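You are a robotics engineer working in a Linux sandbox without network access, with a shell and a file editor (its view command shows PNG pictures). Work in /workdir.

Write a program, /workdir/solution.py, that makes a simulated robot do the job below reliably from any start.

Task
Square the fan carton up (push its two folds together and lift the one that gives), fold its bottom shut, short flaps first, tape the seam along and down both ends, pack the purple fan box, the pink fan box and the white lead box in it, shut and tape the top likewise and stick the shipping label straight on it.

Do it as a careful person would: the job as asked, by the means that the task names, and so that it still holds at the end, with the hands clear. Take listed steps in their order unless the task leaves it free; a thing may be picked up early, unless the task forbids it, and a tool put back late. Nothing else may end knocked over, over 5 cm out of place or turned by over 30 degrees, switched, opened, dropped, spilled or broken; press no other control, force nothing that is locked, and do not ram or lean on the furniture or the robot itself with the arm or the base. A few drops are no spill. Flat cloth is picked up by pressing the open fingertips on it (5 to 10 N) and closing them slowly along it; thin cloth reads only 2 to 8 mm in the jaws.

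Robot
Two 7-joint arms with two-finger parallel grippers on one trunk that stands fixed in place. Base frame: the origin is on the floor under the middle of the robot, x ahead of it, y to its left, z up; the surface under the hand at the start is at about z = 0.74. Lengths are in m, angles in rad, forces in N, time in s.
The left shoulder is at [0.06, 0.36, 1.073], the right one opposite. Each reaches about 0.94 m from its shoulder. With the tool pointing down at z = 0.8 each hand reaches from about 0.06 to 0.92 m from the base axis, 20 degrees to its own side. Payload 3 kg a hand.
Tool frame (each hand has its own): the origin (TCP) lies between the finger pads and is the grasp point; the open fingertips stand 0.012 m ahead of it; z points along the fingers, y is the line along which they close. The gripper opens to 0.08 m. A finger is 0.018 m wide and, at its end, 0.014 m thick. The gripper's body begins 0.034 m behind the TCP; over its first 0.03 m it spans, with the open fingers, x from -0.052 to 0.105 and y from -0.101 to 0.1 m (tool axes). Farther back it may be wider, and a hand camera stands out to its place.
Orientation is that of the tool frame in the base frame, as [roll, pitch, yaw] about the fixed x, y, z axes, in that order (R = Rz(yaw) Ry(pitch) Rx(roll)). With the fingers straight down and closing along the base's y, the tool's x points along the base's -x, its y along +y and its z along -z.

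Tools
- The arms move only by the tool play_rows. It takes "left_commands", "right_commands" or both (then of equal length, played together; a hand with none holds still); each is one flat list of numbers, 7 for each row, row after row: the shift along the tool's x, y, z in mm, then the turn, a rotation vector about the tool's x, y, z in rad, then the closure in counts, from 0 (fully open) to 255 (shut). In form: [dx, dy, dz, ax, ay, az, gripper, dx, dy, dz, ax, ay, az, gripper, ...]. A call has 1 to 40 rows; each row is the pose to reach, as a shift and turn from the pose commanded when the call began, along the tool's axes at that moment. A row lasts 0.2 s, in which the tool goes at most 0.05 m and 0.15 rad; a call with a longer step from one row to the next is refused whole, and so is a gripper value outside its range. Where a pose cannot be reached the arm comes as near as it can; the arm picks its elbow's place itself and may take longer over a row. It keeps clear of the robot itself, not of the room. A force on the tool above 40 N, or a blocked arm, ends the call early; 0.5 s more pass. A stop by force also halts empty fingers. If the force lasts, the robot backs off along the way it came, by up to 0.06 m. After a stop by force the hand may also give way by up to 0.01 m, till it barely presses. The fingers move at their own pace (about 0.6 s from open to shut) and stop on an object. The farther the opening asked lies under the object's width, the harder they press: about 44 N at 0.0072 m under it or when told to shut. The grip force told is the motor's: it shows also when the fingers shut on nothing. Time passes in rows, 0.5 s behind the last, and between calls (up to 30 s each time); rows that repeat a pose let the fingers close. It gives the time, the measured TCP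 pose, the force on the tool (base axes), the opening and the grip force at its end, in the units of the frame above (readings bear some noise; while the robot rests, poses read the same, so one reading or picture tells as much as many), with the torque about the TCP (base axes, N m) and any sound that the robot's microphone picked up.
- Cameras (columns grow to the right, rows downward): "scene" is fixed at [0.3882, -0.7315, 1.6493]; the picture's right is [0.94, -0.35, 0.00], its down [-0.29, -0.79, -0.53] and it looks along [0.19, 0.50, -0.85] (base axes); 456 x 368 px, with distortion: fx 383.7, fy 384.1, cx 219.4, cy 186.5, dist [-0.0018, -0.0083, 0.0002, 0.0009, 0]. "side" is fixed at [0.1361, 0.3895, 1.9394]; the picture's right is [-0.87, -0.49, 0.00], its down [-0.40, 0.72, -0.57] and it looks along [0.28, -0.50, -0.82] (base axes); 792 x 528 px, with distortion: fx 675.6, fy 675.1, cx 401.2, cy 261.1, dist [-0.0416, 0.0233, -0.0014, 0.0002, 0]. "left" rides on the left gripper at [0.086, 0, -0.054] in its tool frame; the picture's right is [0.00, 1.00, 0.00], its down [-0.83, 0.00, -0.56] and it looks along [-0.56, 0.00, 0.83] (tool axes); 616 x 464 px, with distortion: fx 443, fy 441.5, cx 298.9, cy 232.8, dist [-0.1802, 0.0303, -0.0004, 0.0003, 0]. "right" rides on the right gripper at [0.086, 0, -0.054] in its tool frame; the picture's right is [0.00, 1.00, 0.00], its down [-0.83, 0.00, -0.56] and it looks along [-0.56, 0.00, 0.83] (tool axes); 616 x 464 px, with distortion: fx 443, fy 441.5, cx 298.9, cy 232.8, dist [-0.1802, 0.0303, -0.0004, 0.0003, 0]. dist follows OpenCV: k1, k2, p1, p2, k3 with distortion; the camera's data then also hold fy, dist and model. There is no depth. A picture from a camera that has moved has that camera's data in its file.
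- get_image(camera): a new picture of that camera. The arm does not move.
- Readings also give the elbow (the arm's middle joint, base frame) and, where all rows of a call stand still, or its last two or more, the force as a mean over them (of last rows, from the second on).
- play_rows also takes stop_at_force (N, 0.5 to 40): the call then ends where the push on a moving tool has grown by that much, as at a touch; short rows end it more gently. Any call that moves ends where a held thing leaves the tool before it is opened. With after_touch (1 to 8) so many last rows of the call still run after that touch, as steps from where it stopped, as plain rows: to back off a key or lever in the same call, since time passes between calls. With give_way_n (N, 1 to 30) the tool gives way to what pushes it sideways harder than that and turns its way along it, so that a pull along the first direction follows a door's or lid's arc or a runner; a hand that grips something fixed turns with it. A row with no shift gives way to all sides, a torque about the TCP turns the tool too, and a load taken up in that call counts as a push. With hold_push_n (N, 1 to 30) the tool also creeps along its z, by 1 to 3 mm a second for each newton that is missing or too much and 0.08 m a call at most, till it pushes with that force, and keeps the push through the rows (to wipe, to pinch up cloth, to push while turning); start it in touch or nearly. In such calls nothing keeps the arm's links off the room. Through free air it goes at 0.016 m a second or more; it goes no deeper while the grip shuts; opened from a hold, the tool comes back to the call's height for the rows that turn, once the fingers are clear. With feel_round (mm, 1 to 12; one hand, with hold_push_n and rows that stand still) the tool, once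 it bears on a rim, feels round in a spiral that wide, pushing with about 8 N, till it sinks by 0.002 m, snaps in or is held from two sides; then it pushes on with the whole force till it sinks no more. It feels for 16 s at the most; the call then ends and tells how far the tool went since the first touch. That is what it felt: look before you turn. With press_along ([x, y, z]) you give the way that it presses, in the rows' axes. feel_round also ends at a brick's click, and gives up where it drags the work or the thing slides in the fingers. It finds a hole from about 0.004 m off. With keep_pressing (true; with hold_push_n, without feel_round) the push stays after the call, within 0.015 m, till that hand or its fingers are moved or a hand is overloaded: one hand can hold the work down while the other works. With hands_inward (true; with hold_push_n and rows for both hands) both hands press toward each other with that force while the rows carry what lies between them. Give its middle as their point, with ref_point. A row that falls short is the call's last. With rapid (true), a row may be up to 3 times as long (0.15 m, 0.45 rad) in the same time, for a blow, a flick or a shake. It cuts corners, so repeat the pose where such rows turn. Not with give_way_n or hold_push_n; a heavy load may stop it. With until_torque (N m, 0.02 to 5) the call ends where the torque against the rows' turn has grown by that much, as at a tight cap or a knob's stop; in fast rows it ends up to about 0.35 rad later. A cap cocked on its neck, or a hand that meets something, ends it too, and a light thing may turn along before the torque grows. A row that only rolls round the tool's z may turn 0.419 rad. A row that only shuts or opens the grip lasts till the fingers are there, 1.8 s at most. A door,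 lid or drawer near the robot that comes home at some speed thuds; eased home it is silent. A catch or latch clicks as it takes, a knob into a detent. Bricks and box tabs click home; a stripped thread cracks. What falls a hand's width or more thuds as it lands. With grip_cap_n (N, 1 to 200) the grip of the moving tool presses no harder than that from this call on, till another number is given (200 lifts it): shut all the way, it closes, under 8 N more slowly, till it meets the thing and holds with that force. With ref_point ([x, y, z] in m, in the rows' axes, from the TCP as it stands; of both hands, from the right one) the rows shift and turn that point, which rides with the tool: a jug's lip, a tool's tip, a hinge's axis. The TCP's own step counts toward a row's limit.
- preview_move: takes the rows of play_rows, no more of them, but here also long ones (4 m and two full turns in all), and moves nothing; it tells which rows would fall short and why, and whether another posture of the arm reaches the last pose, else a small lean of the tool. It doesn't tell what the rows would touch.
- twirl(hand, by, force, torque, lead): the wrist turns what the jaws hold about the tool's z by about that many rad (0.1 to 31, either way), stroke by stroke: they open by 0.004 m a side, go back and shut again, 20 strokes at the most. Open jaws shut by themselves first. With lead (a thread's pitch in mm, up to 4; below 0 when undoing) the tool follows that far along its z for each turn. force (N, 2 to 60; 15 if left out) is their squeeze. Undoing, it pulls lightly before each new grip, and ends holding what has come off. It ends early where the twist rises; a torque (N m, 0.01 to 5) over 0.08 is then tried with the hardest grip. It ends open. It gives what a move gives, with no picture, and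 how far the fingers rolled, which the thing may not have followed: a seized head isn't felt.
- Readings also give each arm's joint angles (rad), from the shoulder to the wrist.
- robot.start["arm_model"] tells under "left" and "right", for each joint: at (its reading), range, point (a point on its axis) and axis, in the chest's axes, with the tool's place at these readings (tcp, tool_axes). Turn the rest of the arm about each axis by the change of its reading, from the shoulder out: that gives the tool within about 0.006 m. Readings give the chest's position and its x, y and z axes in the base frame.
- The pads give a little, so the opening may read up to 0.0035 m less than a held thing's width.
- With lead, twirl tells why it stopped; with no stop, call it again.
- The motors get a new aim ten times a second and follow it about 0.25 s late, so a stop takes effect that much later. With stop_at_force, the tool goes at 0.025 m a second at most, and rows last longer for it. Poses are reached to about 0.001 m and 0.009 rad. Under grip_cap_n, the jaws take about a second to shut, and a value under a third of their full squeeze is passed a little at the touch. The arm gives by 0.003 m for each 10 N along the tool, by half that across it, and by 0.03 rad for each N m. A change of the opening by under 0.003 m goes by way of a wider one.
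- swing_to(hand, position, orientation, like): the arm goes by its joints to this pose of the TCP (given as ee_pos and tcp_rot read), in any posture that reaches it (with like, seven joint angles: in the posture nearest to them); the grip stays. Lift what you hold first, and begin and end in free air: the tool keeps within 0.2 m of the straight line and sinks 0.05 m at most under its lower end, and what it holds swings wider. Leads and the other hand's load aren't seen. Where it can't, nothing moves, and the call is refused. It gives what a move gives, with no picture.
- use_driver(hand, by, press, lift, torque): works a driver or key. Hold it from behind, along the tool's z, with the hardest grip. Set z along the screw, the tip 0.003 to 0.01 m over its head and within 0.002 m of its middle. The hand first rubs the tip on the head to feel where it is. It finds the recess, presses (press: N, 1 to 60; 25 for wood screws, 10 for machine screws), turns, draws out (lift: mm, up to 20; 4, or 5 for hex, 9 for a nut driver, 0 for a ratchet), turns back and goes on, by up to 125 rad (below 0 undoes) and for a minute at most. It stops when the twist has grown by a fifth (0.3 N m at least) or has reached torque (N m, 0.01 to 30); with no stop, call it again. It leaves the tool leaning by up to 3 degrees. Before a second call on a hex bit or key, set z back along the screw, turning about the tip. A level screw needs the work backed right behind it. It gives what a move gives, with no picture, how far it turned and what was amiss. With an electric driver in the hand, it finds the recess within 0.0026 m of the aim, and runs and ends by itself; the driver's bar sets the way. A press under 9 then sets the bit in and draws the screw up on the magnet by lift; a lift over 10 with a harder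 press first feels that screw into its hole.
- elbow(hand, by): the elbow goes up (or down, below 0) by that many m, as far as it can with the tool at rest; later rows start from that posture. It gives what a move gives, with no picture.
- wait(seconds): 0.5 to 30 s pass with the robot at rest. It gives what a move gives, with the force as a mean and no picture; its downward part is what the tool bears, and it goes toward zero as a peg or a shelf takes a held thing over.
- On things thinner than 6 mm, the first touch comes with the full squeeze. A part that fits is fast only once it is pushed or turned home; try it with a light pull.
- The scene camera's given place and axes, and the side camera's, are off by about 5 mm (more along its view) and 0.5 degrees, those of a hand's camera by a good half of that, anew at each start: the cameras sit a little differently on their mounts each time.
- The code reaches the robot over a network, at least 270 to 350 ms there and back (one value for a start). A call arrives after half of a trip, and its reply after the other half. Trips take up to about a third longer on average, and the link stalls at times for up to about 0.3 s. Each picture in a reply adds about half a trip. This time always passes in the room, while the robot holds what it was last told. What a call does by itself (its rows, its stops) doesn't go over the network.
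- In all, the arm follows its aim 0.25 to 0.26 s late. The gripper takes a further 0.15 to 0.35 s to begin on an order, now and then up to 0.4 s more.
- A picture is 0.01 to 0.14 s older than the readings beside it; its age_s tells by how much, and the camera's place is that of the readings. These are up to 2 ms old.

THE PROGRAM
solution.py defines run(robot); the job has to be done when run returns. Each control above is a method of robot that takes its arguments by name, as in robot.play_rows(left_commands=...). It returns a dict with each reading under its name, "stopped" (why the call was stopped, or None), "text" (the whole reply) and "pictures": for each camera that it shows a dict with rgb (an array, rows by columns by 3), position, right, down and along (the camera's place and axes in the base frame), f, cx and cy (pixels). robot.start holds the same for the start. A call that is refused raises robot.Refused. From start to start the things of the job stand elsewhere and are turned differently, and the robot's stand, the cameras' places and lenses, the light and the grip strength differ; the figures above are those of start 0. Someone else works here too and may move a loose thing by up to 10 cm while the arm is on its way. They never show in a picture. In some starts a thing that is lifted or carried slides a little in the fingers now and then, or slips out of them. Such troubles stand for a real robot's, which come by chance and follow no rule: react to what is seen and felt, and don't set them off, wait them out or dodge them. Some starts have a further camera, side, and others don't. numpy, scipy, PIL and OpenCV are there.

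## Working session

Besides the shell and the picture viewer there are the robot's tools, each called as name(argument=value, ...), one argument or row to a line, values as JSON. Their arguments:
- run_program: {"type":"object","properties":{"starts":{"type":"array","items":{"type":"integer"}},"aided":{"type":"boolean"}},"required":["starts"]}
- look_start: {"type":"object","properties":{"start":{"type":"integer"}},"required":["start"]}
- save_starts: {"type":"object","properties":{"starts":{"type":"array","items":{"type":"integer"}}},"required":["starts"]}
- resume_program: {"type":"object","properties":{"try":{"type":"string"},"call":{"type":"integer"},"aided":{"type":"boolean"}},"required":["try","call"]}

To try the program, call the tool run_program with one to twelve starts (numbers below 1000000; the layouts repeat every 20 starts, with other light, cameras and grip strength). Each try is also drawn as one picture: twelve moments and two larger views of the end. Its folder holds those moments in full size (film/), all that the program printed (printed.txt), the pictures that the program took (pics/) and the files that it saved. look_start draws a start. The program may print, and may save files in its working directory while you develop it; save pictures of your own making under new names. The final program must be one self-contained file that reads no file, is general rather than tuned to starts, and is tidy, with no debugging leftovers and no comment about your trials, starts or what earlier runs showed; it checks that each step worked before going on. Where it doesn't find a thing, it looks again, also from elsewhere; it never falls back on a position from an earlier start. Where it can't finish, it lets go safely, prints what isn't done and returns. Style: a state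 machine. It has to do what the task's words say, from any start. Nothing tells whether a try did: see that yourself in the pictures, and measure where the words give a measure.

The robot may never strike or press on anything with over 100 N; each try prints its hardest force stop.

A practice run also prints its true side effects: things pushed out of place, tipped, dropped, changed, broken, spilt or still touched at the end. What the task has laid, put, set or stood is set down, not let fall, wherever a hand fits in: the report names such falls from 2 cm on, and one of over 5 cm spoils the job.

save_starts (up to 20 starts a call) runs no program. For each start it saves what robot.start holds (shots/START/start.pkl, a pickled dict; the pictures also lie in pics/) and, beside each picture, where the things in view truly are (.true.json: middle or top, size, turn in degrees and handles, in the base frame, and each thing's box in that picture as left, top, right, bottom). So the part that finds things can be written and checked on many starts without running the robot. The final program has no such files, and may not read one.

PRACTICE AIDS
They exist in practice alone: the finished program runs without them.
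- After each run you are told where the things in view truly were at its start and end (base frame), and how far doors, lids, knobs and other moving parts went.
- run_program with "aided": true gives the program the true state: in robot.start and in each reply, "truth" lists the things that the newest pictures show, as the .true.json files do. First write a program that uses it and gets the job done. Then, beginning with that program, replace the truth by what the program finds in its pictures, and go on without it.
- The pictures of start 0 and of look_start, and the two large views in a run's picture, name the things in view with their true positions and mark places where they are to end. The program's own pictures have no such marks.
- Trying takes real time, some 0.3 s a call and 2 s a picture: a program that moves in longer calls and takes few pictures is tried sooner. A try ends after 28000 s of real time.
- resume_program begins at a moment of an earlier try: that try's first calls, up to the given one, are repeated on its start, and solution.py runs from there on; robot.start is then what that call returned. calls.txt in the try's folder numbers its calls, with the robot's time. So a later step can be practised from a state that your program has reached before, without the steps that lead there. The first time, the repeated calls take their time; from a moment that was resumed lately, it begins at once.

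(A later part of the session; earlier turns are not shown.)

```bash
cd /workdir/runs/002_start0; ls . pics film; head -c 3500 printed.txt; cat calls.txt | cut -c1-200 | head -30
```

```text
.:
calls.txt
film
film.png
pics
printed.txt
solution.py

film:
00_0s.png
01_6s.png
02_6s.png
03_11s.png
04_16s.png
05_16s.png
06_22s.png
07_22s.png
08_29s.png
09_35s.png
10_35s.png
11_38s.png

pics:
000_left.json
000_left.png
000_right.json
000_right.png
000_scene.json
000_scene.png
000_side.json
000_side.png
003_right.json
003_right.png
006_right.json
006_right.png
008_right.json
008_right.png
010_right.json
010_right.png
014_right.json
014_right.png
017_right.json
017_right.png
020_right.json
020_right.png
022_right.json
022_right.png
026_left.json
026_left.png
029_left.json
029_left.png
031_left.json
031_left.png
['Refused', 'start']
t: 1.4
left_ee_pos: [0.5983, 0.1423, 1.1056]
left_tcp_rot: [-3.141, -0.002, 3.142]
left_force: [0.3, 0.7, -0.6]
left_moment: [0.02, 0.02, 0.01]
left_finger_gap: 0.0803
left_grasp_force: 0.0
left_joint angles: [0.312, 0.075, 0.073, 1.885, -0.005, 1.183, 0.387]
left_elbow: [0.1587, 0.3249, 1.3835]
right_ee_pos: [0.5003, -0.3895, 1.1004]
right_tcp_rot: [-3.141, 0.002, 3.14]
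right_force: [0.4, 0.1, 0.0]
right_moment: [0.06, -0.01, -0.01]
right_finger_gap: 0.08
right_grasp_force: 0.0
right_joint angles: [-0.049, -0.346, -0.017, 2.363, -0.005, 1.122, -0.061]
right_elbow: [0.0299, -0.3603, 1.3961]
right joints allow a turn about the tool's z of: [2.269, -4.363]
chest position: [0.0002, 0.0001, 1.073]
chest axes: [[1.0, 0.0, -0.0002], [0.0, 1.0, 0.0001], [0.0002, -0.0001, 1.0]]
dict_keys(['stopped', 'text', 't', 'left_ee_pos', 'left_tcp_rot', 'left_force', 'left_moment', 'left_finger_gap', 'left_grasp_force', 'left_joint angles', 'left_elbow', 'right_ee_pos', 'right_tcp_rot', 'right_force', 'right_moment', 'right_finger_gap', 'right_grasp_force', 'right_joint angles', 'right_elbow', "right joints allow a turn about the tool's z of", 'chest position', 'chest axes', 'truth', 'pictures']) []
taken
dict_keys(['stopped', 'text', 'taken', 'truth', 'pictures']) ['right']
44.58637022972107
[{'name': 'fan carton', 'centre': [0.548, -0.27, 0.742], 'size': [0.24, 0.101, 0.004], 'yaw': -90.0, 'tilt': 0, 'foot_top_z': [0.74, 0.743]}, {'name': 'purple fan box', 'centre': [0.485, -0.012, 0.778], 'size': [0.054, 0.178, 0.076], 'yaw': -90.0, 'tilt': 0, 'foot_top_z': [0.74, 0.816]}, {'name': 'fan carton inside', 'top': [0.503, -0.27, 0.843], 'size': [0.228, 0.188], 'yaw': -90.0}, {'name': 'pink fan box', 'centre': [0.553, 0.087, 0.778], 'size': [0.054, 0.178, 0.076], 'yaw': 94.0, 'tilt': 0, 'foot_top_z': [0.74, 0.816]}, {'name': 'white lead box', 'centre': [0.498, -0.091, 0.76], 'size': [0.04, 0.1, 0.04], 'yaw': -89.0, 'tilt': 0, 'foot_top_z': [0.74, 0.78]}, {'name': 'shipping label', 'centre': [0.668, -0.04, 0.815], 'size': [0.092, 0.114, 0.0], 'yaw': -90.0, 'tilt': 0, 'foot_top_z': [0.814, 0.816]}, {'name': 'label feeder', 'centre': [0.694, -0.04, 0.777], 'size':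 [0.12, 0.118, 0.075], 'yaw': -90.0, 'tilt': 0, 'foot_top_z': [0.74, 0.815]}, {'name': 'fan carton left bottom flap', 'centre': [0.451, -0.25, 0.749], 'handles': [[0.408, -0.282, 0.75]], 'moves': 'turns', 'axis': [0.0, -1.0, 0.03], 'pivot': [0.501, -0.25, 0.749], 'now': 0.0, 'shut_open': [90.0, 0.0]}, {'name': 'fan carton left wall', 'centre': [0.548, -0.25, 0.749], 'moves': 'turns', 'axis': [-1.0, 0.0, 0.0], 'pivot': [0.548, -0.35, 0.751], 'now': 2.0, 'shut_open': [90.0, 0.0]}, {'name': 'fan carton front bottom flap', 'centre': [0.447, -0.27, 0.742], 'handles': [[0.404, -0.231, 0.742]], 'moves': 'turns', 'axis': [0.0, 1.0, 0.0], 'pivot': [0.497, -0.27, 0.742], 'now': 0.0, 'shut_open': [90.0, 0.0]}, {'name': 'fan carton left top flap', 'centre': [0.645, -0.25, 0.749], 'handles': [[0.688, -0.25, 0.749]], 'moves': 'turns', 'axis': [0.0, 1.0, -0.03], 'pivot': [0.595, -0.25, 0.749], 'now': 0.0, 'shut_open': [90.0, 0.0]}, {'name': 'fan carton back wall', 'centre': [0.548, -0.47, 0.753], 'moves': 'turns', 'axis': [-1.0, 0.0, 0.0], 'pivot': [0.548, -0.59, 0.751], 'now': 178.0, 'shut_open': [90.0, 0.0]}, {'name': 'fan carton back bottom flap', 'centre': [0.447, -0.47, 0.753], 'handles': [[0.404, -0.509, 0.753]], 'moves': 'turns', 'axis': [0.0, -1.0, 0.0], 'pivot': [0.497, -0.47, 0.753], 'n1 1.4 s play_rows
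2 3.0 s play_rows
3 3.5 s get_image
4 5.3 s play_rows
5 5.7 s get_image
6 7.8 s play_rows
7 8.1 s get_image
8 10.2 s play_rows
9 10.5 s get_image
10 13.1 s play_rows
11 15.7 s play_rows
12 16.1 s get_image
13 19.4 s play_rows
14 19.8 s get_image
15 21.8 s play_rows
16 22.2 s get_image
17 24.6 s play_rows
18 25.0 s get_image
19 28.4 s play_rows
20 31.0 s play_rows
21 31.4 s get_image
22 34.5 s play_rows
23 34.8 s get_image
24 36.9 s play_rows
25 37.2 s get_image
```

```bash
cd /workdir; cat > mont.py <<'E'
#!/usr/bin/env python3
"""mont.py out cols width files..."""
import sys,cv2,numpy as np,os
out,cols,w=sys.argv[1],int(sys.argv[2]),int(sys.argv[3]); ims=[]
for f in sys.argv[4:]:
    crop=None
    if '@' in f: f,c=f.split('@'); crop=list(map(int,c.split(',')))
    im=cv2.imread(f)
    if crop: im=im[crop[1]:crop[3],crop[0]:crop[2]]
    im=cv2.resize(im,(w,int(im.shape[0]*w/im.shape[1])),interpolation=cv2.INTER_AREA if w<im.shape[1] else cv2.INTER_CUBIC)
    cv2.putText(im,os.path.basename(f)[:-4],(3,14),0,0.5,(0,255,255),1); ims.append(im)
h=max(i.shape[0] for i in ims); ims=[np.vstack([i,np.zeros((h-i.shape[0],w,3),np.uint8)]) for i in ims]
while len(ims)%cols: ims.append(np.zeros_like(ims[0]))
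cv2.imwrite('/workdir/v/'+out+'.jpg',np.vstack([np.hstack(ims[i:i+cols]) for i in range(0,len(ims),cols)]),[1,92])
E
chmod +x mont.py; cd runs/002_start0/pics; ../../../mont.py a 2 800 003_right.png 006_right.png 008_right.png 010_right.png;  ../../../mont.py b 2 800 014_right.png 017_right.png 020_right.png 022_right.png; ../../../mont.py c 3 616 026_left.png 029_left.png 031_left.png; python3 - <<'E'
s=open('../printed.txt').read(); 
E
```

```text
(no output)
```

View /workdir/v/a.jpg

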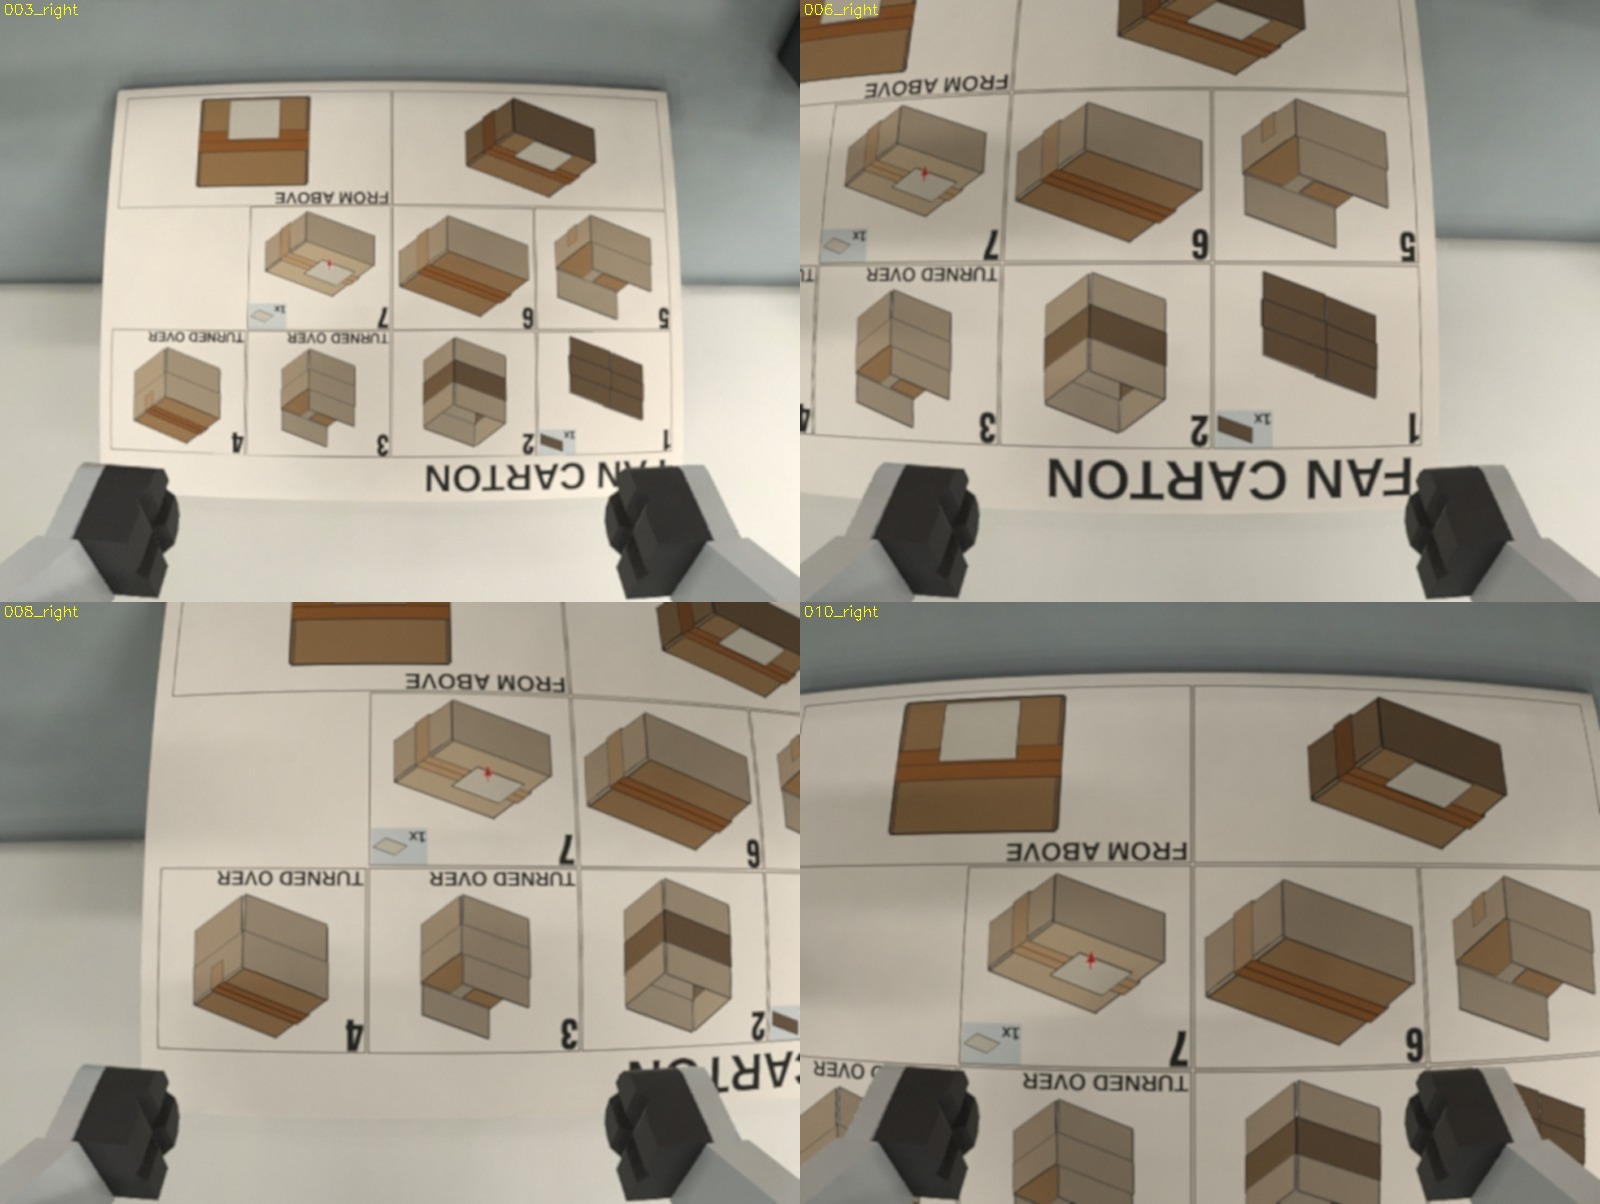

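View /workdir/v/b.jpg

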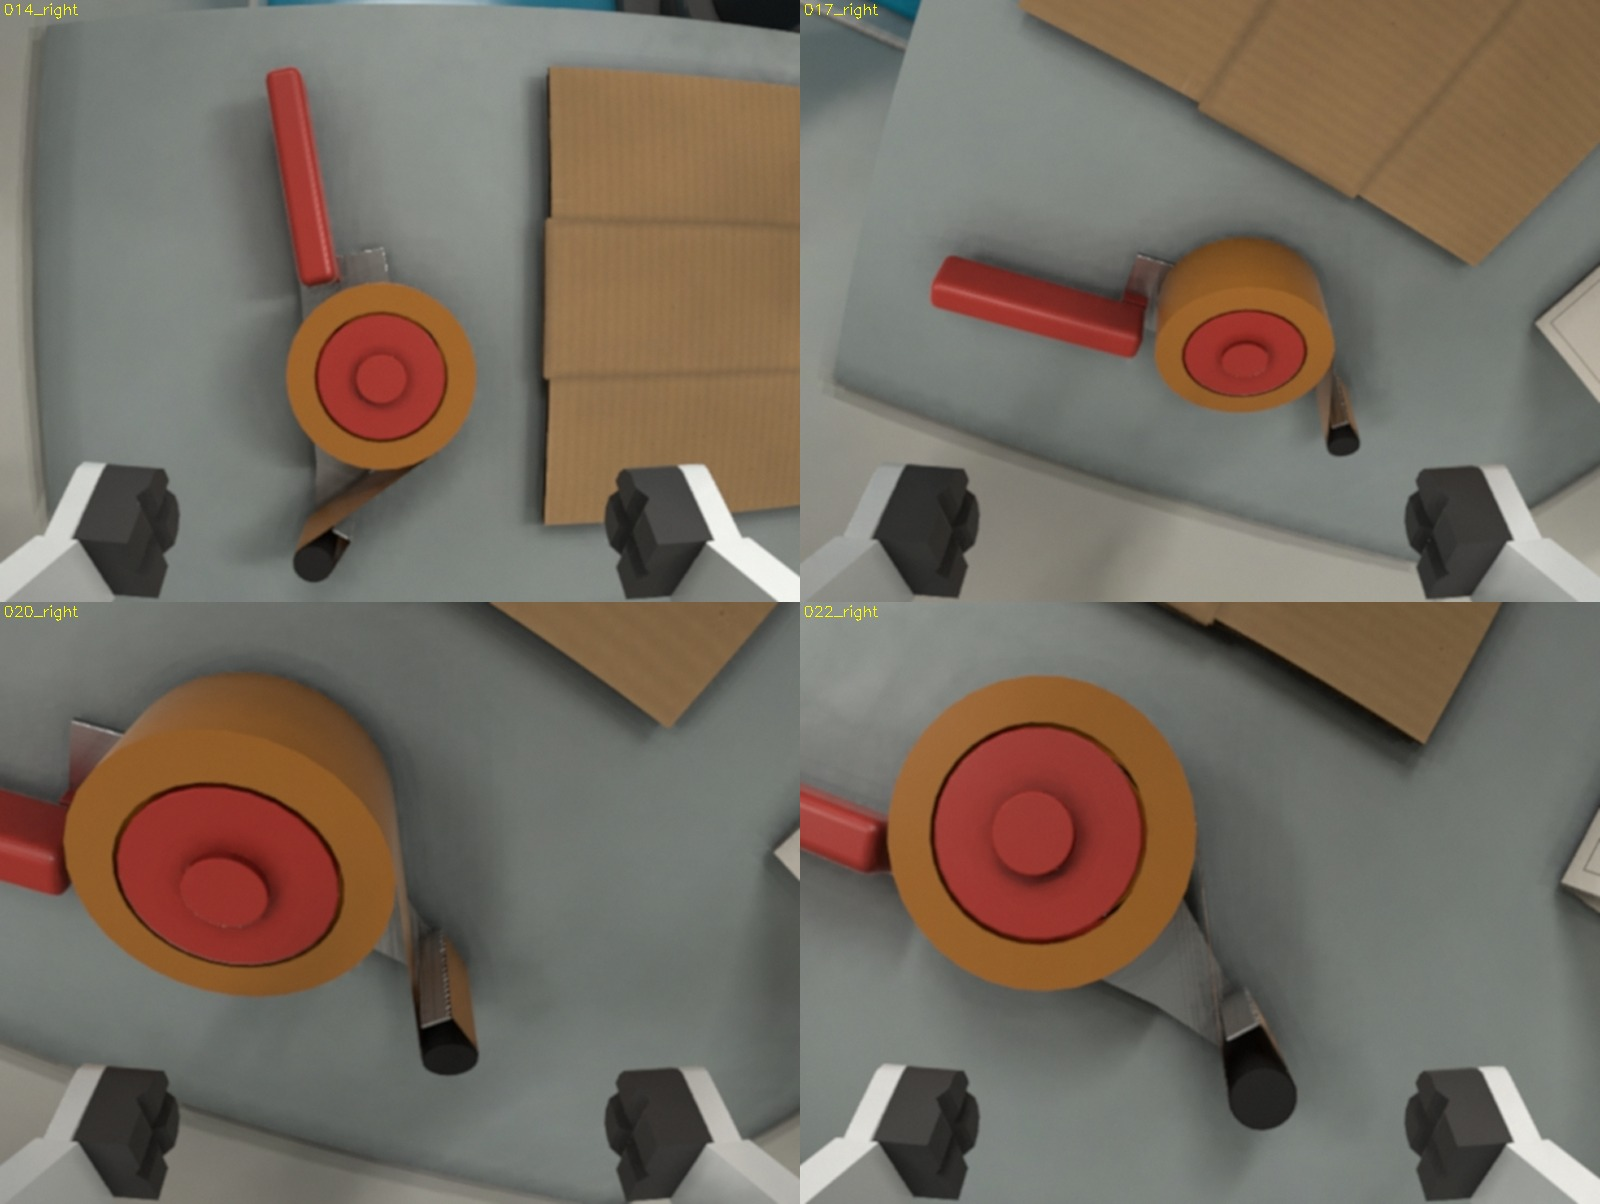

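View /workdir/v/c.jpg

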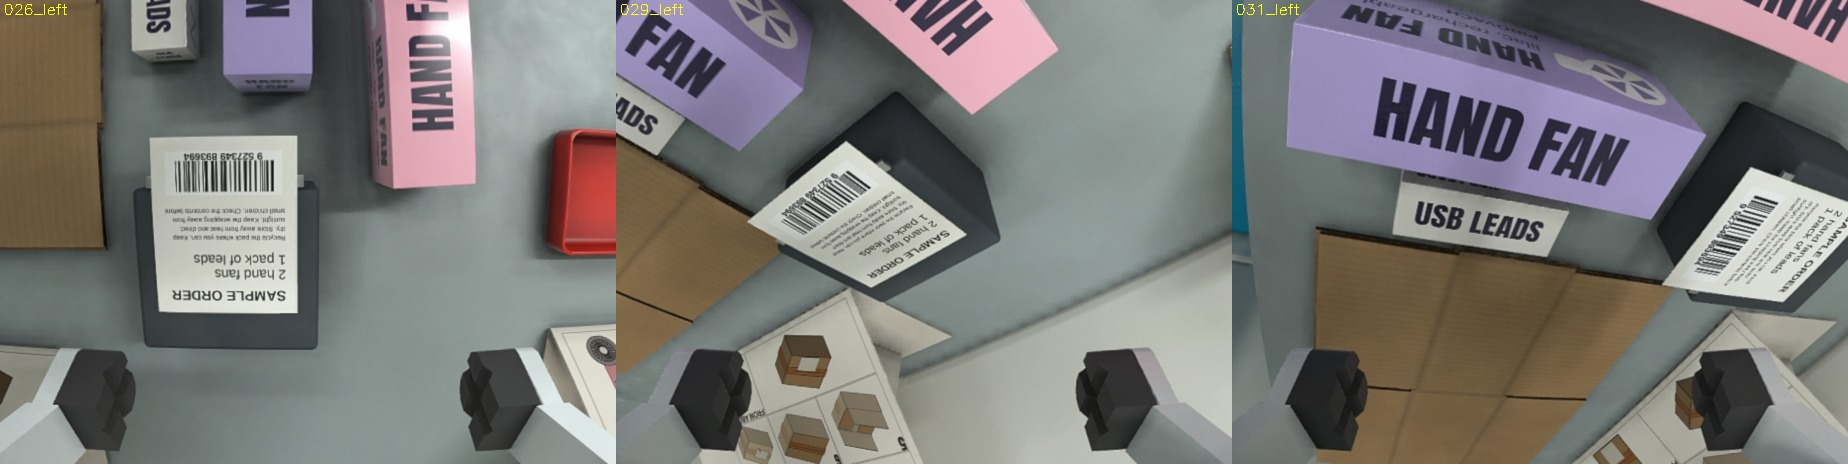

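```bash
cd /workdir; python3 -c "
import cv2
print(cv2.imread('runs/002_start0/film/05_16s.png').shape, cv2.imread('runs/002_start0/film.png').shape)
import json,glob
for s in range(20):
    T={}
    for f in glob.glob(f'shots/{s}/pics/*.true.json'):
        for t in json.load(open(f))['things']: T[t['name']]=t
    if 'red tape gun' in T: print(T['red tape gun'])
"; ./mont.py a 1 1100 runs/002_start0/film.png
```

```text
(400, 640, 3) (1000, 1280, 3)
{'name': 'red tape gun', 'centre': [0.508, -0.68, 0.769], 'size': [0.307, 0.125, 0.058], 'yaw': -5.0, 'tilt': 0, 'foot_top_z': [0.74, 0.798], 'handles': [[0.413, -0.69, 0.769]]}
```

View /workdir/v/a.jpg

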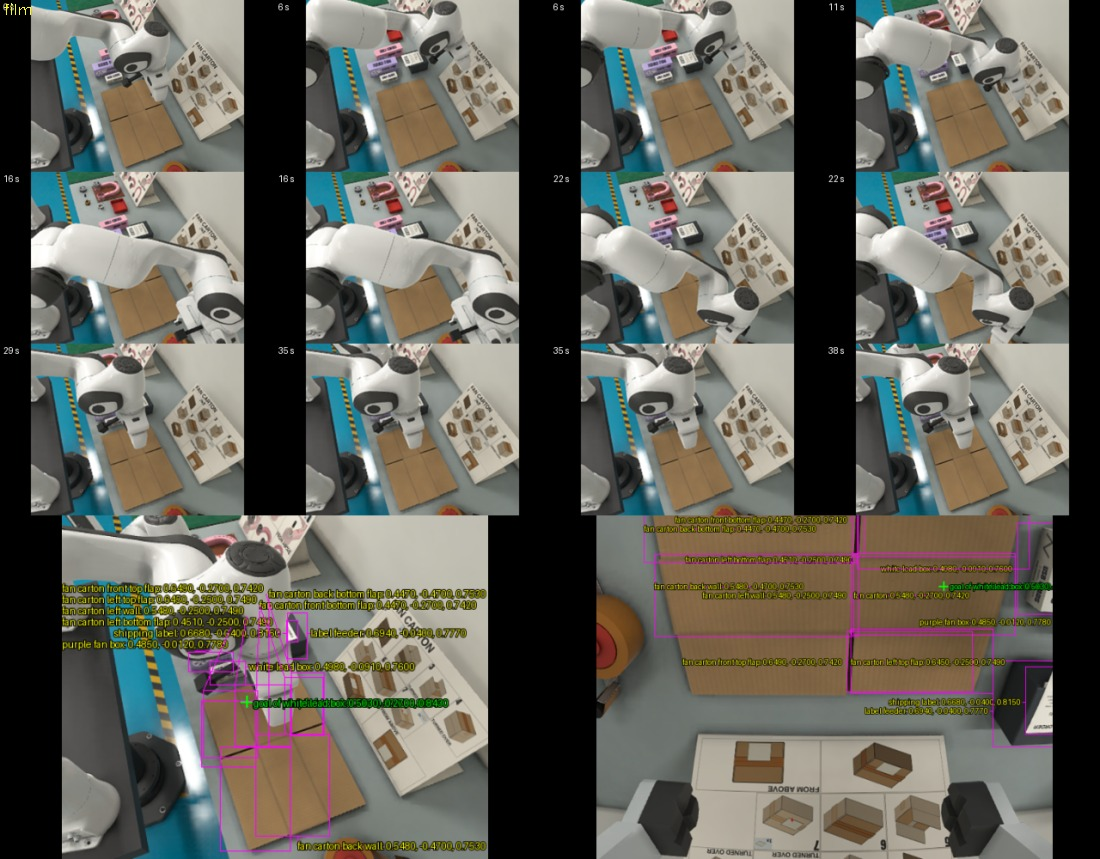

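```bash
cd /workdir; cat > lib0.py <<'E'
import numpy as np, cv2, time, pickle
from scipy.spatial.transform import Rotation as Rot
np.set_printoptions(precision=4, suppress=True, linewidth=160)
X,Y,Z=np.eye(3)
def unit(v):
    v=np.asarray(v,float); return v/np.linalg.norm(v)
def frame(z,x):
    z=unit(z); x=np.asarray(x,float); x=unit(x-z*(x@z)); return np.column_stack([x,np.cross(z,x),z])
def rot(axis,deg): return Rot.from_rotvec(unit(axis)*np.radians(deg)).as_matrix()
def pose(p=(0,0,0),R=np.eye(3)):
    T=np.eye(4); T[:3,:3]=R; T[:3,3]=p; return T
def shifted(T,d):
    T=T.copy(); T[:3,3]+=d; return T
def turned(T,axis,deg,about):
    R=rot(axis,deg); about=np.asarray(about,float); return pose(about-R@about,R)@T
inv=np.linalg.inv
def cs(d): return np.cos(np.radians(d)),np.sin(np.radians(d))
def delta(A,B): return A[:3,:3].T@(B[:3,3]-A[:3,3]),Rot.from_matrix(A[:3,:3].T@B[:3,:3]).as_rotvec()
def between(A,B,s):
    d,a=delta(A,B); return A@pose(d*s,Rot.from_rotvec(a*s).as_matrix())
DOWN=frame([0,0,-1],[-1,0,0])
CAM_P=np.array([0.086,0,-0.054]); CAM_ALONG=unit([-0.56,0,0.83])
def counts(gap): return int(round(np.clip(255*(1-gap/0.08),0,255)))
class Bot:
    def __init__(s,robot,g=None):
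        s.r=robot; s.last=robot.start; s.T={}; s.truth={}
        s.g={h:(255 if s.last[h+'_grasp_force']>3 else counts(s.last[h+'_finger_gap'])) for h in ('left','right')}
        for h in s.g: s.sync(h)
        s.note(robot.start); s.verbose=True
    def note(s,r):
        for t in r.get('truth',[]): s.truth[t['name']]=t
    def meas(s,h): return pose(s.last[h+'_ee_pos'],Rot.from_euler('xyz',s.last[h+'_tcp_rot']).as_matrix())
    def F(s,h): return np.array(s.last[h+'_force'])
    def sync(s,h):
        T=s.meas(h); f=T[:3,:3].T@s.F(h)
        if np.linalg.norm(f)>2.5: T=T@pose(-f*np.array([.00015,.00015,.0003]))
        s.T[h]=T
    def go(s,L=None,R=None,gl=None,gr=None,v=0.2,w=0.65,hold=0,tag='',**kw):
        paths={h:([P] if isinstance(P,np.ndarray) else list(P)) for h,P in (('left',L),('right',R)) if P is not None}
        for h,g in (('left',gl),('right',gr)):
            if g is not None:
                s.g[h]=g; paths.setdefault(h,[s.T[h]])
        m=max(len(P) for P in paths.values())
        rows={h:[] for h in paths}; prev={h:s.T[h] for h in paths}
        for k in range(m):
            nxt={h:P[min(k,len(P)-1)] for h,P in paths.items()}; n=1
            for h in paths:
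                d,a=delta(prev[h],nxt[h]); n=max(n,int(np.ceil(np.linalg.norm(d)/(v*.2)-1e-6)),int(np.ceil(np.linalg.norm(a)/(w*.2)-1e-6)))
            for h in paths: rows[h]+=[between(prev[h],nxt[h],i/n) for i in range(1,n+1)]
            prev=nxt
        for h in paths: rows[h]+=[prev[h]]*hold
        N=len(rows[h])
        for i in range(0,N,40):
            args={}
            for h in paths:
                flat=[]
                for T in rows[h][i:i+40]:
                    d,a=delta(s.T[h],T); flat+=[*(d*1000),*a,s.g[h]]
                args[h+'_commands']=[float(x) for x in flat]
            s.last=s.r.play_rows(**args,**kw); s.note(s.last)
            for h in paths: s.T[h]=rows[h][i:i+40][-1]
            extra=[l for l in s.last['text'].split('\n') if not l.startswith(('t:','left_','right_','chest','left joints','right joints'))]
            if extra: print('   !!',' | '.join(extra))
            if s.last['stopped']:
                for h in paths: s.sync(h)
                break
        if s.verbose: s.report(tag,paths)
        for h in paths:
            d,a=delta(s.T[h],s.meas(h))
            if np.linalg.norm(d)>0.012 or np.linalg.norm(a)>0.08 or 'hold_push_n' in kw: s.sync(h)
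        return s.last['stopped']
    def report(s,tag,hands=('left','right')):
        o=f"[{s.last['t']:.0f}] {tag}"
        for h in hands:
            d,a=delta(s.T[h],s.meas(h))
            o+=f" {h[0].upper()} {s.meas(h)[:3,3].round(3).tolist()} e{np.linalg.norm(d)*1000:.0f}/{np.degrees(np.linalg.norm(a)):.0f} F{s.last[h+'_force']} g{s.last[h+'_finger_gap']*1000:.1f}"
        print(o)
    def wait(s,t): s.last=s.r.wait(seconds=t); s.note(s.last)
    def pic(s,*cams):
        for c in cams: r=s.r.get_image(camera=c); s.note(r)
        return r['pictures'][c]
    def angles(s):
        print('     ',' '.join(''.join(w[0] for w in n.split()[2:])+'=%g'%t['now'] for n,t in sorted(s.truth.items()) if 'now' in t), [ (t['centre'],t['yaw'],t['tilt']) for n,t in s.truth.items() if n=='fan carton'])
    def look(s,h,target,dist,az,el):
        a=np.array([cs(az)[0]*cs(el)[0],cs(az)[1]*cs(el)[0],-cs(el)[1]])
        R=rot([0,0,1],az)@rot([0,1,0],el-56)@DOWN
        s.go(**{h[0].upper():pose(np.array(target)-a*dist-R@CAM_P,R)})
        return s.pic(h)
E
cat > exp.py <<'E'
def run(robot):
    b=Bot(robot)
    x0,yl,zt=0.448,0.0,0.74
    # fingers shut, closing axis along the folds, cameras to the outside
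    RL=frame([0,0,-1],[0,1,0]); RR=frame([0,0,-1],[0,-1,0])
    RL=frame([0,0,-1],[0,-1,0])
    def tip(p,R): return pose(np.array(p)-R[:,2]*0.012,R)
    RR=rot(X,20)@RR
    b.go(L=tip([x0,yl+0.018,0.9],RL),R=tip([x0,-0.44-0.02,0.9],RR),gl=100,gr=100)
    b.pic('scene','side')
    b.go(L=tip([x0,yl+0.018,0.76],RL),R=tip([x0,-0.44-0.02,0.76],RR),tag='low')
    b.pic('scene','side','left','right')
    b.go(R=tip([x0,-0.44-0.02,0.73],RR),stop_at_force=3,v=0.01,tag='touch')
    b.go(R=shifted(b.T['right'],Z*0.003))
    b.go(L=tip([x0,yl+0.018,0.73],RL),stop_at_force=3,v=0.01,tag='touch')
    b.go(L=shifted(b.T['left'],Z*0.003))
    b.angles()
E
cat lib0.py exp.py > solution.py
```

```text
(no output)
```

run_program(
  starts=[4],
  aided=true,
)

```text
start 4: the program ran to its end; ended at 15 s after 12 calls; force stops 1, the hardest at 40 N; side effects: none; picture: runs/003_start4/film.png
truly, at the start (base frame, m): purple fan box middle [0.404, 0.074, 0.778], turned -90.0 degrees; fan carton inside top [0.403, -0.12, 0.843], turned -90.0 degrees; pink fan box middle [0.361, 0.295, 0.778], turned -160.0 degrees; white lead box middle [0.529, 0.243, 0.76], turned -3.0 degrees; shipping label middle [0.568, 0.11, 0.815], turned -90.0 degrees; leaflet middle [0.787, -0.24, 0.873], turned -90.0 degrees; fan carton back top flap middle [0.549, -0.32, 0.753], turned to 0.0 degrees (shut 90.0, open 0.0); red scrap tray middle [0.548, 0.425, 0.755], turned -90.0 degrees; fan carton left top flap middle [0.545, -0.1, 0.749], turned to 0.0 degrees (shut 90.0, open 0.0); fan carton front top flap middle [0.549, -0.12, 0.742], turned to 0.0 degrees (shut 90.0, open 0.0); fan carton right top flap middle [0.545, -0.34, 0.745], turned to -0.0 degrees (shut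 90.0, open 0.0); label feeder middle [0.594, 0.11, 0.777], turned -90.0 degrees; fan carton back wall middle [0.448, -0.32, 0.753], turned to 178.0 degrees (shut 90.0, open 0.0); fan carton left wall middle [0.448, -0.1, 0.749], turned to 2.0 degrees (shut 90.0, open 0.0); fan carton right wall middle [0.448, -0.34, 0.745], turned to 2.0 degrees (shut 90.0, open 0.0); new impeller middle [0.423, 0.465, 0.752], turned -90.0 degrees
truly, at the end (base frame, m): purple fan box middle [0.404, 0.074, 0.778], turned -90.0 degrees; fan carton inside top [0.403, -0.12, 0.843], turned -90.0 degrees; pink fan box middle [0.361, 0.295, 0.778], turned -160.0 degrees; white lead box middle [0.529, 0.243, 0.76], turned -3.0 degrees; shipping label middle [0.568, 0.11, 0.815], turned -90.0 degrees; red tape gun middle [0.457, -0.561, 0.769], turned 10.0 degrees; fan carton left wall middle [0.448, -0.1, 0.749], turned to 2.0 degrees (shut 90.0, open 0.0); fan carton right wall middle [0.448, -0.34, 0.745], turned to 2.0 degrees (shut 90.0, open 0.0); fan carton back wall middle [0.448, -0.32, 0.753], turned to 178.0 degrees (shut 90.0, open 0.0); fan carton left top flap middle [0.545, -0.1, 0.749], turned to 0.0 degrees (shut 90.0, open 0.0); fan carton left bottom flap middle [0.351, -0.1, 0.749], turned to 0.0 degrees (shut 90.0, open 0.0); fan carton right bottom flap middle [0.35, -0.34, 0.745], turned to -0.0 degrees (shut 90.0, open 0.0); fan carton front top flap middle [0.549, -0.12, 0.742], turned to 0.0 degrees (shut 90.0, open 0.0); fan carton front bottom flap middle [0.347, -0.12, 0.742], turned to 0.0 degrees (shut 90.0, open 0.0); label feeder middle [0.594, 0.11, 0.777], turned -90.0 degrees; fan carton back bottom flap middle [0.347, -0.32, 0.753], turned to 0.0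 degrees (shut 90.0, open 0.0)
truly, parts that move: fan carton back top flap turns from 90 (shut) to 0 (open) degrees: 0 at the start, 0 to 0 on the way, 0 at the end; fan carton left top flap turns from 90 (shut) to 0 (open) degrees: 0 at the start, 0 to 0 on the way, 0 at the end; fan carton front top flap turns from 90 (shut) to 0 (open) degrees: 0 at the start, 0 to 0 on the way, 0 at the end; fan carton right top flap turns from 90 (shut) to 0 (open) degrees: -0 at the start, -0 to -0 on the way, -0 at the end; fan carton back wall turns from 90 (shut) to 0 (open) degrees: 178 at the start, 178 to 178 on the way, 178 at the end; fan carton left wall turns from 90 (shut) to 0 (open) degrees: 2 at the start, 2 to 2 on the way, 2 at the end; fan carton right wall turns from 90 (shut) to 0 (open) degrees: 2 at the start, 2 to 2 on the way, 2 at the end; fan carton left bottom flap turns from 90 (shut) to 0 (open) degrees: 0 at the start, 0 to 0 on the way, 0 at the end
[4]  L [0.451, 0.017, 0.912] e3/0 F[-0.1, 0.0, -0.1] g49.2 R [0.446, -0.464, 0.911] e2/0 F[0.1, 0.3, -0.4] g49.0
   !! stops so far: 1, the hardest at 40 N | stopped in row 4 (right hand): the force on the tool passed its limit at 40 N (the readings are from after the stop); the commanded pose is now the measured one
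[7] low L [0.448, 0.018, 0.782] e0/0 F[0.7, -0.5, -0.2] g49.2 R [0.447, -0.464, 0.779] e0/0 F[0.6, 0.2, 0.6] g49.0
   !! stops so far: 1, the hardest at 40 N | stopped in row 3 (right hand): the force on the tool changed by as much as was asked; the commanded pose now lies on the row's line, as far along as the tool got
[10] touch R [0.447, -0.464, 0.78] e0/0 F[-0.1, 1.5, 1.4] g49.0
   !! stops so far: 1, the hardest at 40 N
[12]  R [0.447, -0.464, 0.783] e0/0 F[0.4, -0.7, -0.3] g49.0
   !! stops so far: 1, the hardest at 40 N | stopped in row 8 (left hand): the force on the tool changed by as much as was asked; the commanded pose now lies on the row's line, as far along as the tool got
[14] touch L [0.448, 0.018, 0.771] e0/0 F[0.8, 0.2, 0.0] g49.2
   !! stops so far: 1, the hardest at 40 N
[15]  L [0.448, 0.019, 0.774] e0/0 F[0.8, -0.3, 0.2] g49.2
      bbf=0 btf=0 bw=178 fbf=0 ftf=0 lbf=0 ltf=0 lw=2 rbf=-0 rtf=-0 rw=2 []
```

```bash
cd /workdir/runs/003_start4/pics; ls; ../../../mont.py a 2 700 $(ls *.png | tail -4)
```

```text
000_left.json
000_left.png
000_right.json
000_right.png
000_scene.json
000_scene.png
000_side.json
000_side.png
002_scene.json
002_scene.png
003_side.json
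003_side.png
005_scene.json
005_scene.png
006_side.json
006_side.png
007_left.json
007_left.png
008_right.json
008_right.png
```

View /workdir/v/a.jpg

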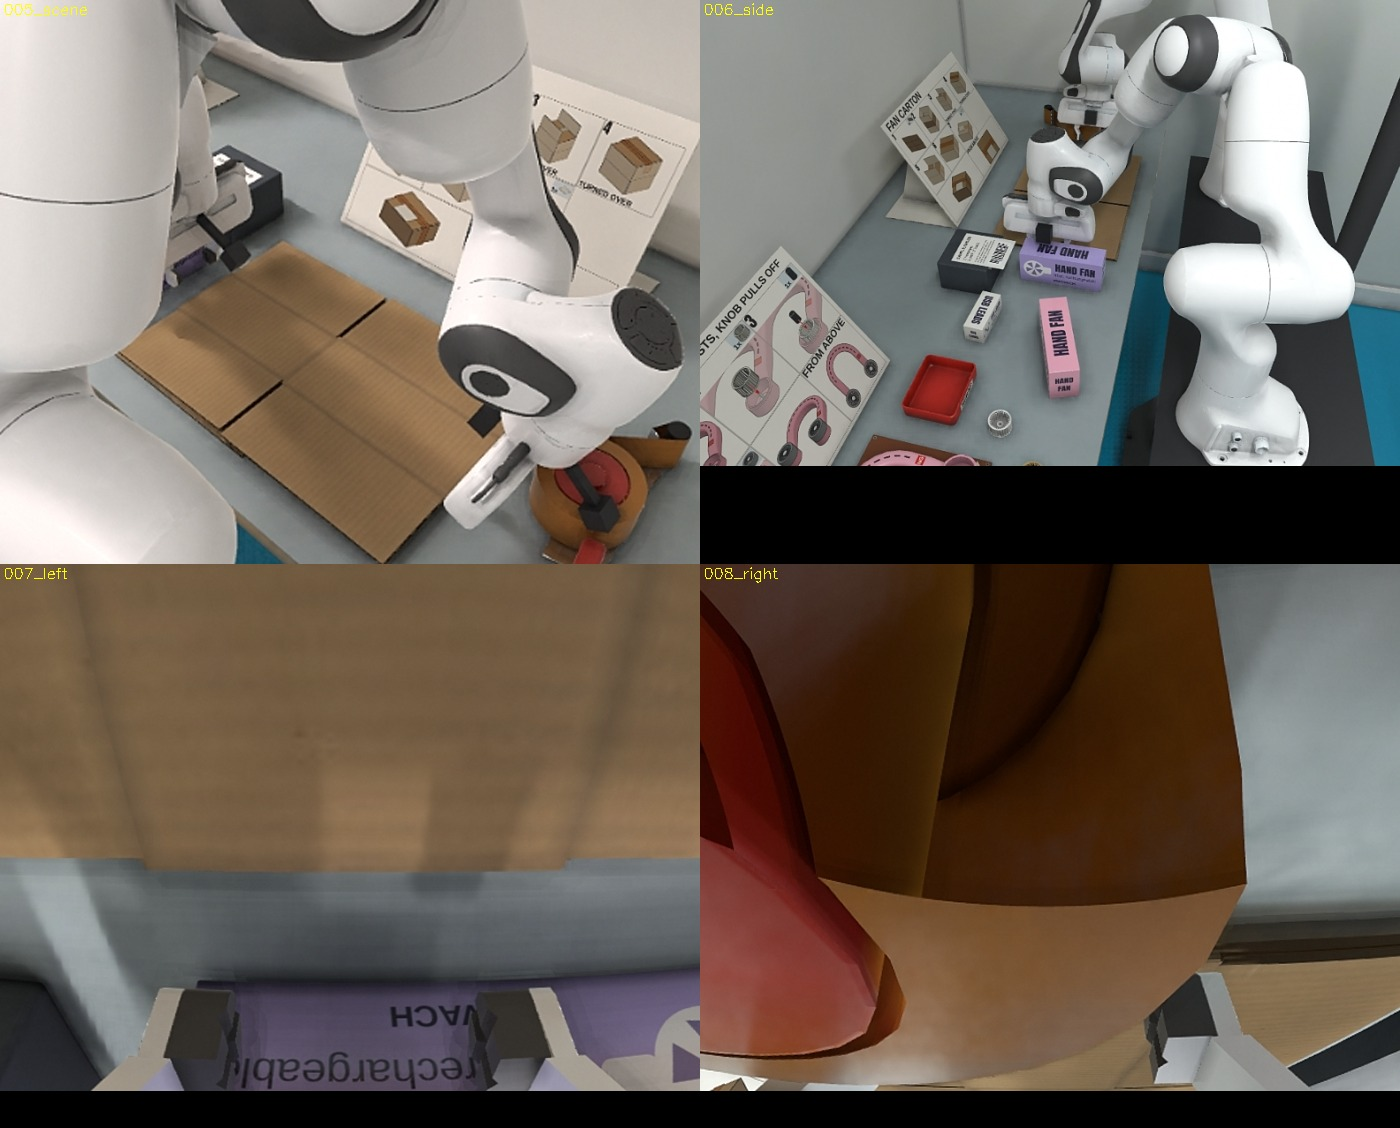

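```bash
cd /workdir; cat >> lib0.py <<'E'
def project(pic,P):
    P=np.atleast_2d(P)-pic['position']; x,y,z=P@pic['right'],P@pic['down'],P@pic['along']
    x,y=x/z,y/z; k1,k2,p1,p2,k3=pic['dist']; r2=x*x+y*y; k=1+r2*(k1+r2*(k2+r2*k3))
    return np.column_stack([(x*k+2*p1*x*y+p2*(r2+2*x*x))*pic['f']+pic['cx'],(y*k+p1*(r2+2*y*y)+2*p2*x*y)*pic['fy']+pic['cy']])
def rays(pic,uv):
    K=np.array([[pic['f'],0,pic['cx']],[0,pic['fy'],pic['cy']],[0,0,1]])
    xy=cv2.undistortPointsIter(np.asarray(uv,float).reshape(-1,1,2),K,np.asarray(pic['dist'],float),None,None,(3,30,1e-6)).reshape(-1,2)
    return xy[:,:1]*pic['right']+xy[:,1:]*pic['down']+pic['along']
def on_plane(pic,uv,z):
    d=rays(pic,uv); return pic['position']+d*((z-pic['position'][2])/d[:,2])[:,None]
def ortho(pic,o,a,b,wa,wb,res,grid=0.02):
    "picture rectified on the plane o + s a + t b"
    s=np.arange(wa[0],wa[1],res); t=np.arange(wb[0],wb[1],res); S,T=np.meshgrid(s,t)
    uv=project(pic,o+S.reshape(-1,1)*a+T.reshape(-1,1)*b).astype(np.float32).reshape(*S.shape,2)
    im=cv2.remap(np.ascontiguousarray(pic['rgb'][...,::-1]),uv[...,0],uv[...,1],cv2.INTER_CUBIC)
    if grid:
        ov=im.copy()
        for v in np.arange(np.ceil(wa[0]/grid),wa[1]/grid)*grid:
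            i=int((v-wa[0])/res); cv2.line(ov,(i,0),(i,9999),(0,255,255) if abs(v)>1e-6 else (0,0,255),1); cv2.putText(im,'%d'%round(v*1000),(i+2,12),0,0.35,(255,0,0),1)
        for v in np.arange(np.ceil(wb[0]/grid),wb[1]/grid)*grid:
            i=int((v-wb[0])/res); cv2.line(ov,(0,i),(9999,i),(0,255,255) if abs(v)>1e-6 else (0,0,255),1); cv2.putText(im,'%d'%round(v*1000),(2,i-2),0,0.35,(255,0,0),1)
        im=cv2.addWeighted(im,0.75,ov,0.25,0)
    return im
def loadpic(f):
    import json
    p={k:(np.array(v) if isinstance(v,list) else v) for k,v in json.load(open(f[:-4]+'.json')).items()}; p['rgb']=cv2.imread(f)[...,::-1].copy(); return p
E
sed -i "s/'chest','left joints','right joints'))\]/'chest','left joints','right joints','stops so far'))]/" lib0.py
cat > exp.py <<'E'
def run(robot):
    b=Bot(robot)
    b.go(L=pose([0.5,0.12,1.1],DOWN),R=pose([0.5,-0.35,1.1],DOWN),gl=150)
    def shot(n,a,w):
        T=b.meas('left'); p=b.pic('right')
        cv2.imwrite(n+'.png',ortho(p,T[:3,3],T[:3,a],T[:3,2],w,(-0.24,0.03),0.0004))
    b.go(R=pose([0.5,-0.25,1.12],rot(Z,90)@rot(Y,5-56)@DOWN))
    shot('hx',0,(-0.1,0.14))
    b.go(L=pose([0.5,0.12,1.1],rot(Z,90)@DOWN)); shot('hy',1,(-0.13,0.13))
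    b.go(L=pose([0.5,0.12,1.1],rot(Z,-90)@DOWN)); shot('hy2',1,(-0.13,0.13))
    print(b.last['text'])
    b.go(R=pose([0.45,-0.3,1.15],DOWN),L=pose([0.5,0.2,1.15],DOWN))
    b.look('right',[0.25,-0.1,0.74],0.45,0,100)
    b.look('right',[0.25,-0.45,0.74],0.45,0,100)
E
cat lib0.py exp.py > solution.py
```

```text
(no output)
```

run_program(
  starts=[6],
)

```text
start 6: the program ran to its end; ended at 26 s after 12 calls; force stops 0; side effects: none; picture: runs/004_start6/film.png
truly, at the start (base frame, m): fan carton middle [0.466, -0.114, 0.742], turned -80.0 degrees; purple fan box middle [0.504, 0.168, 0.778], turned -97.0 degrees; fan carton inside top [0.422, -0.122, 0.843], turned -80.0 degrees; pink fan box middle [0.569, 0.271, 0.778], turned 77.0 degrees; white lead box middle [0.448, 0.082, 0.76], turned -79.0 degrees; shipping label middle [0.679, 0.138, 0.815], turned -103.0 degrees; fan carton back top flap middle [0.601, -0.292, 0.753], turned to 0.0 degrees (shut 90.0, open 0.0); label feeder middle [0.704, 0.132, 0.777], turned -103.0 degrees; leaflet middle [0.853, -0.303, 0.873], turned -93.0 degrees; fan carton back wall middle [0.502, -0.31, 0.753], turned to 178.0 degrees (shut 90.0, open 0.0); fan carton front top flap middle [0.566, -0.096, 0.742], turned to 0.0 degrees (shut 90.0, open 0.0); fan carton left top flap middle [0.558, -0.077, 0.749], turned to 0.0 degrees (shut 90.0, open 0.0); new impeller middle [0.523, 0.465, 0.752], turned -90.0 degrees; fan carton left wall middle [0.462, -0.094, 0.749], turned to 2.0 degrees (shut 90.0, open 0.0); red scrap tray middle [0.648, 0.425, 0.755], turned -90.0 degrees; fan carton back bottom flap middle [0.402, -0.328, 0.753], turned to 0.0 degrees (shut 90.0, open 0.0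)
truly, at the end (base frame, m): fan carton middle [0.466, -0.114, 0.742], turned -80.0 degrees; purple fan box middle [0.504, 0.168, 0.778], turned -97.0 degrees; fan carton inside top [0.422, -0.122, 0.843], turned -80.0 degrees; pink fan box middle [0.569, 0.271, 0.778], turned 77.0 degrees; white lead box middle [0.448, 0.082, 0.76], turned -79.0 degrees; shipping label middle [0.679, 0.138, 0.815], turned -103.0 degrees; fan carton back bottom flap middle [0.402, -0.328, 0.753], turned to 0.0 degrees (shut 90.0, open 0.0); fan carton back wall middle [0.502, -0.31, 0.753], turned to 178.0 degrees (shut 90.0, open 0.0); red tape gun middle [0.556, -0.524, 0.769], turned -5.0 degrees; label feeder middle [0.704, 0.132, 0.777], turned -103.0 degrees; fan carton back top flap middle [0.601, -0.292, 0.753], turned to 0.0 degrees (shut 90.0, open 0.0)
truly, parts that move: fan carton back top flap turns from 90 (shut) to 0 (open) degrees: 0 at the start, 0 to 0 on the way, 0 at the end; fan carton back wall turns from 90 (shut) to 0 (open) degrees: 178 at the start, 178 to 178 on the way, 178 at the end; fan carton front top flap turns from 90 (shut) to 0 (open) degrees: 0 at the start, 0 to 0 on the way, 0 at the end; fan carton left top flap turns from 90 (shut) to 0 (open) degrees: 0 at the start, 0 to 0 on the way, 0 at the end; fan carton left wall turns from 90 (shut) to 0 (open) degrees: 2 at the start, 2 to 2 on the way, 2 at the end; fan carton back bottom flap turns from 90 (shut) to 0 (open) degrees: 0 at the start, 0 to 0 on the way, 0 at the end; fan carton left bottom flap turns from 90 (shut) to 0 (open) degrees: 0 at the start, 0 to 0 on the way, 0 at the end; fan carton front bottom flap turns from 90 (shut) to 0 (open) degrees: 0 at the start, 0 to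 0 on the way, 0 at the end
   !! head pan, tilt: [-0.019, 0.857]
[2]  L [0.5, 0.12, 1.1] e0/0 F[0.9, 0.4, -0.4] g32.4 R [0.498, -0.352, 1.1] e3/0 F[-0.7, -0.1, 0.2] g79.9
   !! head pan, tilt: [-0.019, 0.857]
[5]  R [0.5, -0.25, 1.121] e1/0 F[-0.4, 0.3, 0.3] g79.9
   !! head pan, tilt: [-0.019, 0.857]
[10]  L [0.5, 0.12, 1.1] e0/0 F[0.1, 0.4, -0.4] g32.4
   !! head pan, tilt: [-0.019, 0.857]
[16]  L [0.501, 0.12, 1.1] e1/0 F[0.1, 0.3, -0.1] g32.4
t: 16.0
left_ee_pos: [0.5007, 0.1199, 1.0995]
left_tcp_rot: [3.14, 0.0, 1.571]
left_force: [0.1, 0.3, -0.1]
left_moment: [-0.02, 0.0, 0.02]
left_finger_gap: 0.0324
left_grasp_force: 0.0
left_joint angles: [0.382, -0.159, 0.112, 2.176, 0.019, 1.122, -1.087]
left_elbow: [0.0837, 0.3408, 1.3991]
right_ee_pos: [0.4998, -0.2503, 1.1207]
right_tcp_rot: [-3.14, 0.891, -1.572]
right_force: [0.5, -0.2, -0.2]
right_moment: [0.0, 0.0, -0.01]
right_finger_gap: 0.0799
right_grasp_force: 0.0
right_joint angles: [0.649, -0.386, -0.649, 2.41, 0.744, 1.134, -1.894]
right_elbow: [0.043, -0.4355, 1.3871]
left joints allow a turn about the tool's z of: [2.618, -3.142]
chest position: [0.0001, 0.0001, 1.0731]
chest axes: [[1.0, 0.0, 0.0], [0.0, 1.0, -0.0001], [0.0, 0.0001, 1.0]]
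head pan, tilt: [-0.019, 0.857]
   !! head pan, tilt: [-0.019, 0.857]
[20]  L [0.501, 0.2, 1.15] e1/0 F[-0.8, 0.3, -0.1] g32.4 R [0.45, -0.299, 1.15] e1/0 F[-0.2, 0.8, -0.8] g79.9
   !! head pan, tilt: [-0.019, 0.857]
[22]  R [0.354, -0.1, 1.084] e1/0 F[-0.5, -0.4, 0.1] g79.9
   !! head pan, tilt: [-0.019, 0.857]
[26]  R [0.352, -0.448, 1.084] e2/0 F[-0.2, 0.3, 0.8] g79.9
```

```bash
cd /workdir/runs/004_start6; ls . pics; python3 -c "
import cv2,numpy as np
cv2.imwrite('/workdir/v/a.jpg',np.hstack([cv2.imread(f) for f in ('hx.png','hy.png')]))"; cd pics;  ../../../mont.py b 2 500 $(ls *.png | tail -2); cd /workdir; sed -i "s/'stops so far'))\]/'stops so far','head'))]/" lib0.py
```

```text
.:
calls.txt
film
film.png
hx.png
hy.png
hy2.png
pics
printed.txt
solution.py

pics:
000_left.json
000_left.png
000_right.json
000_right.png
000_scene.json
000_scene.png
000_side.json
000_side.png
004_right.json
004_right.png
006_right.json
006_right.png
009_right.json
009_right.png
013_right.json
013_right.png
015_right.json
015_right.png
```

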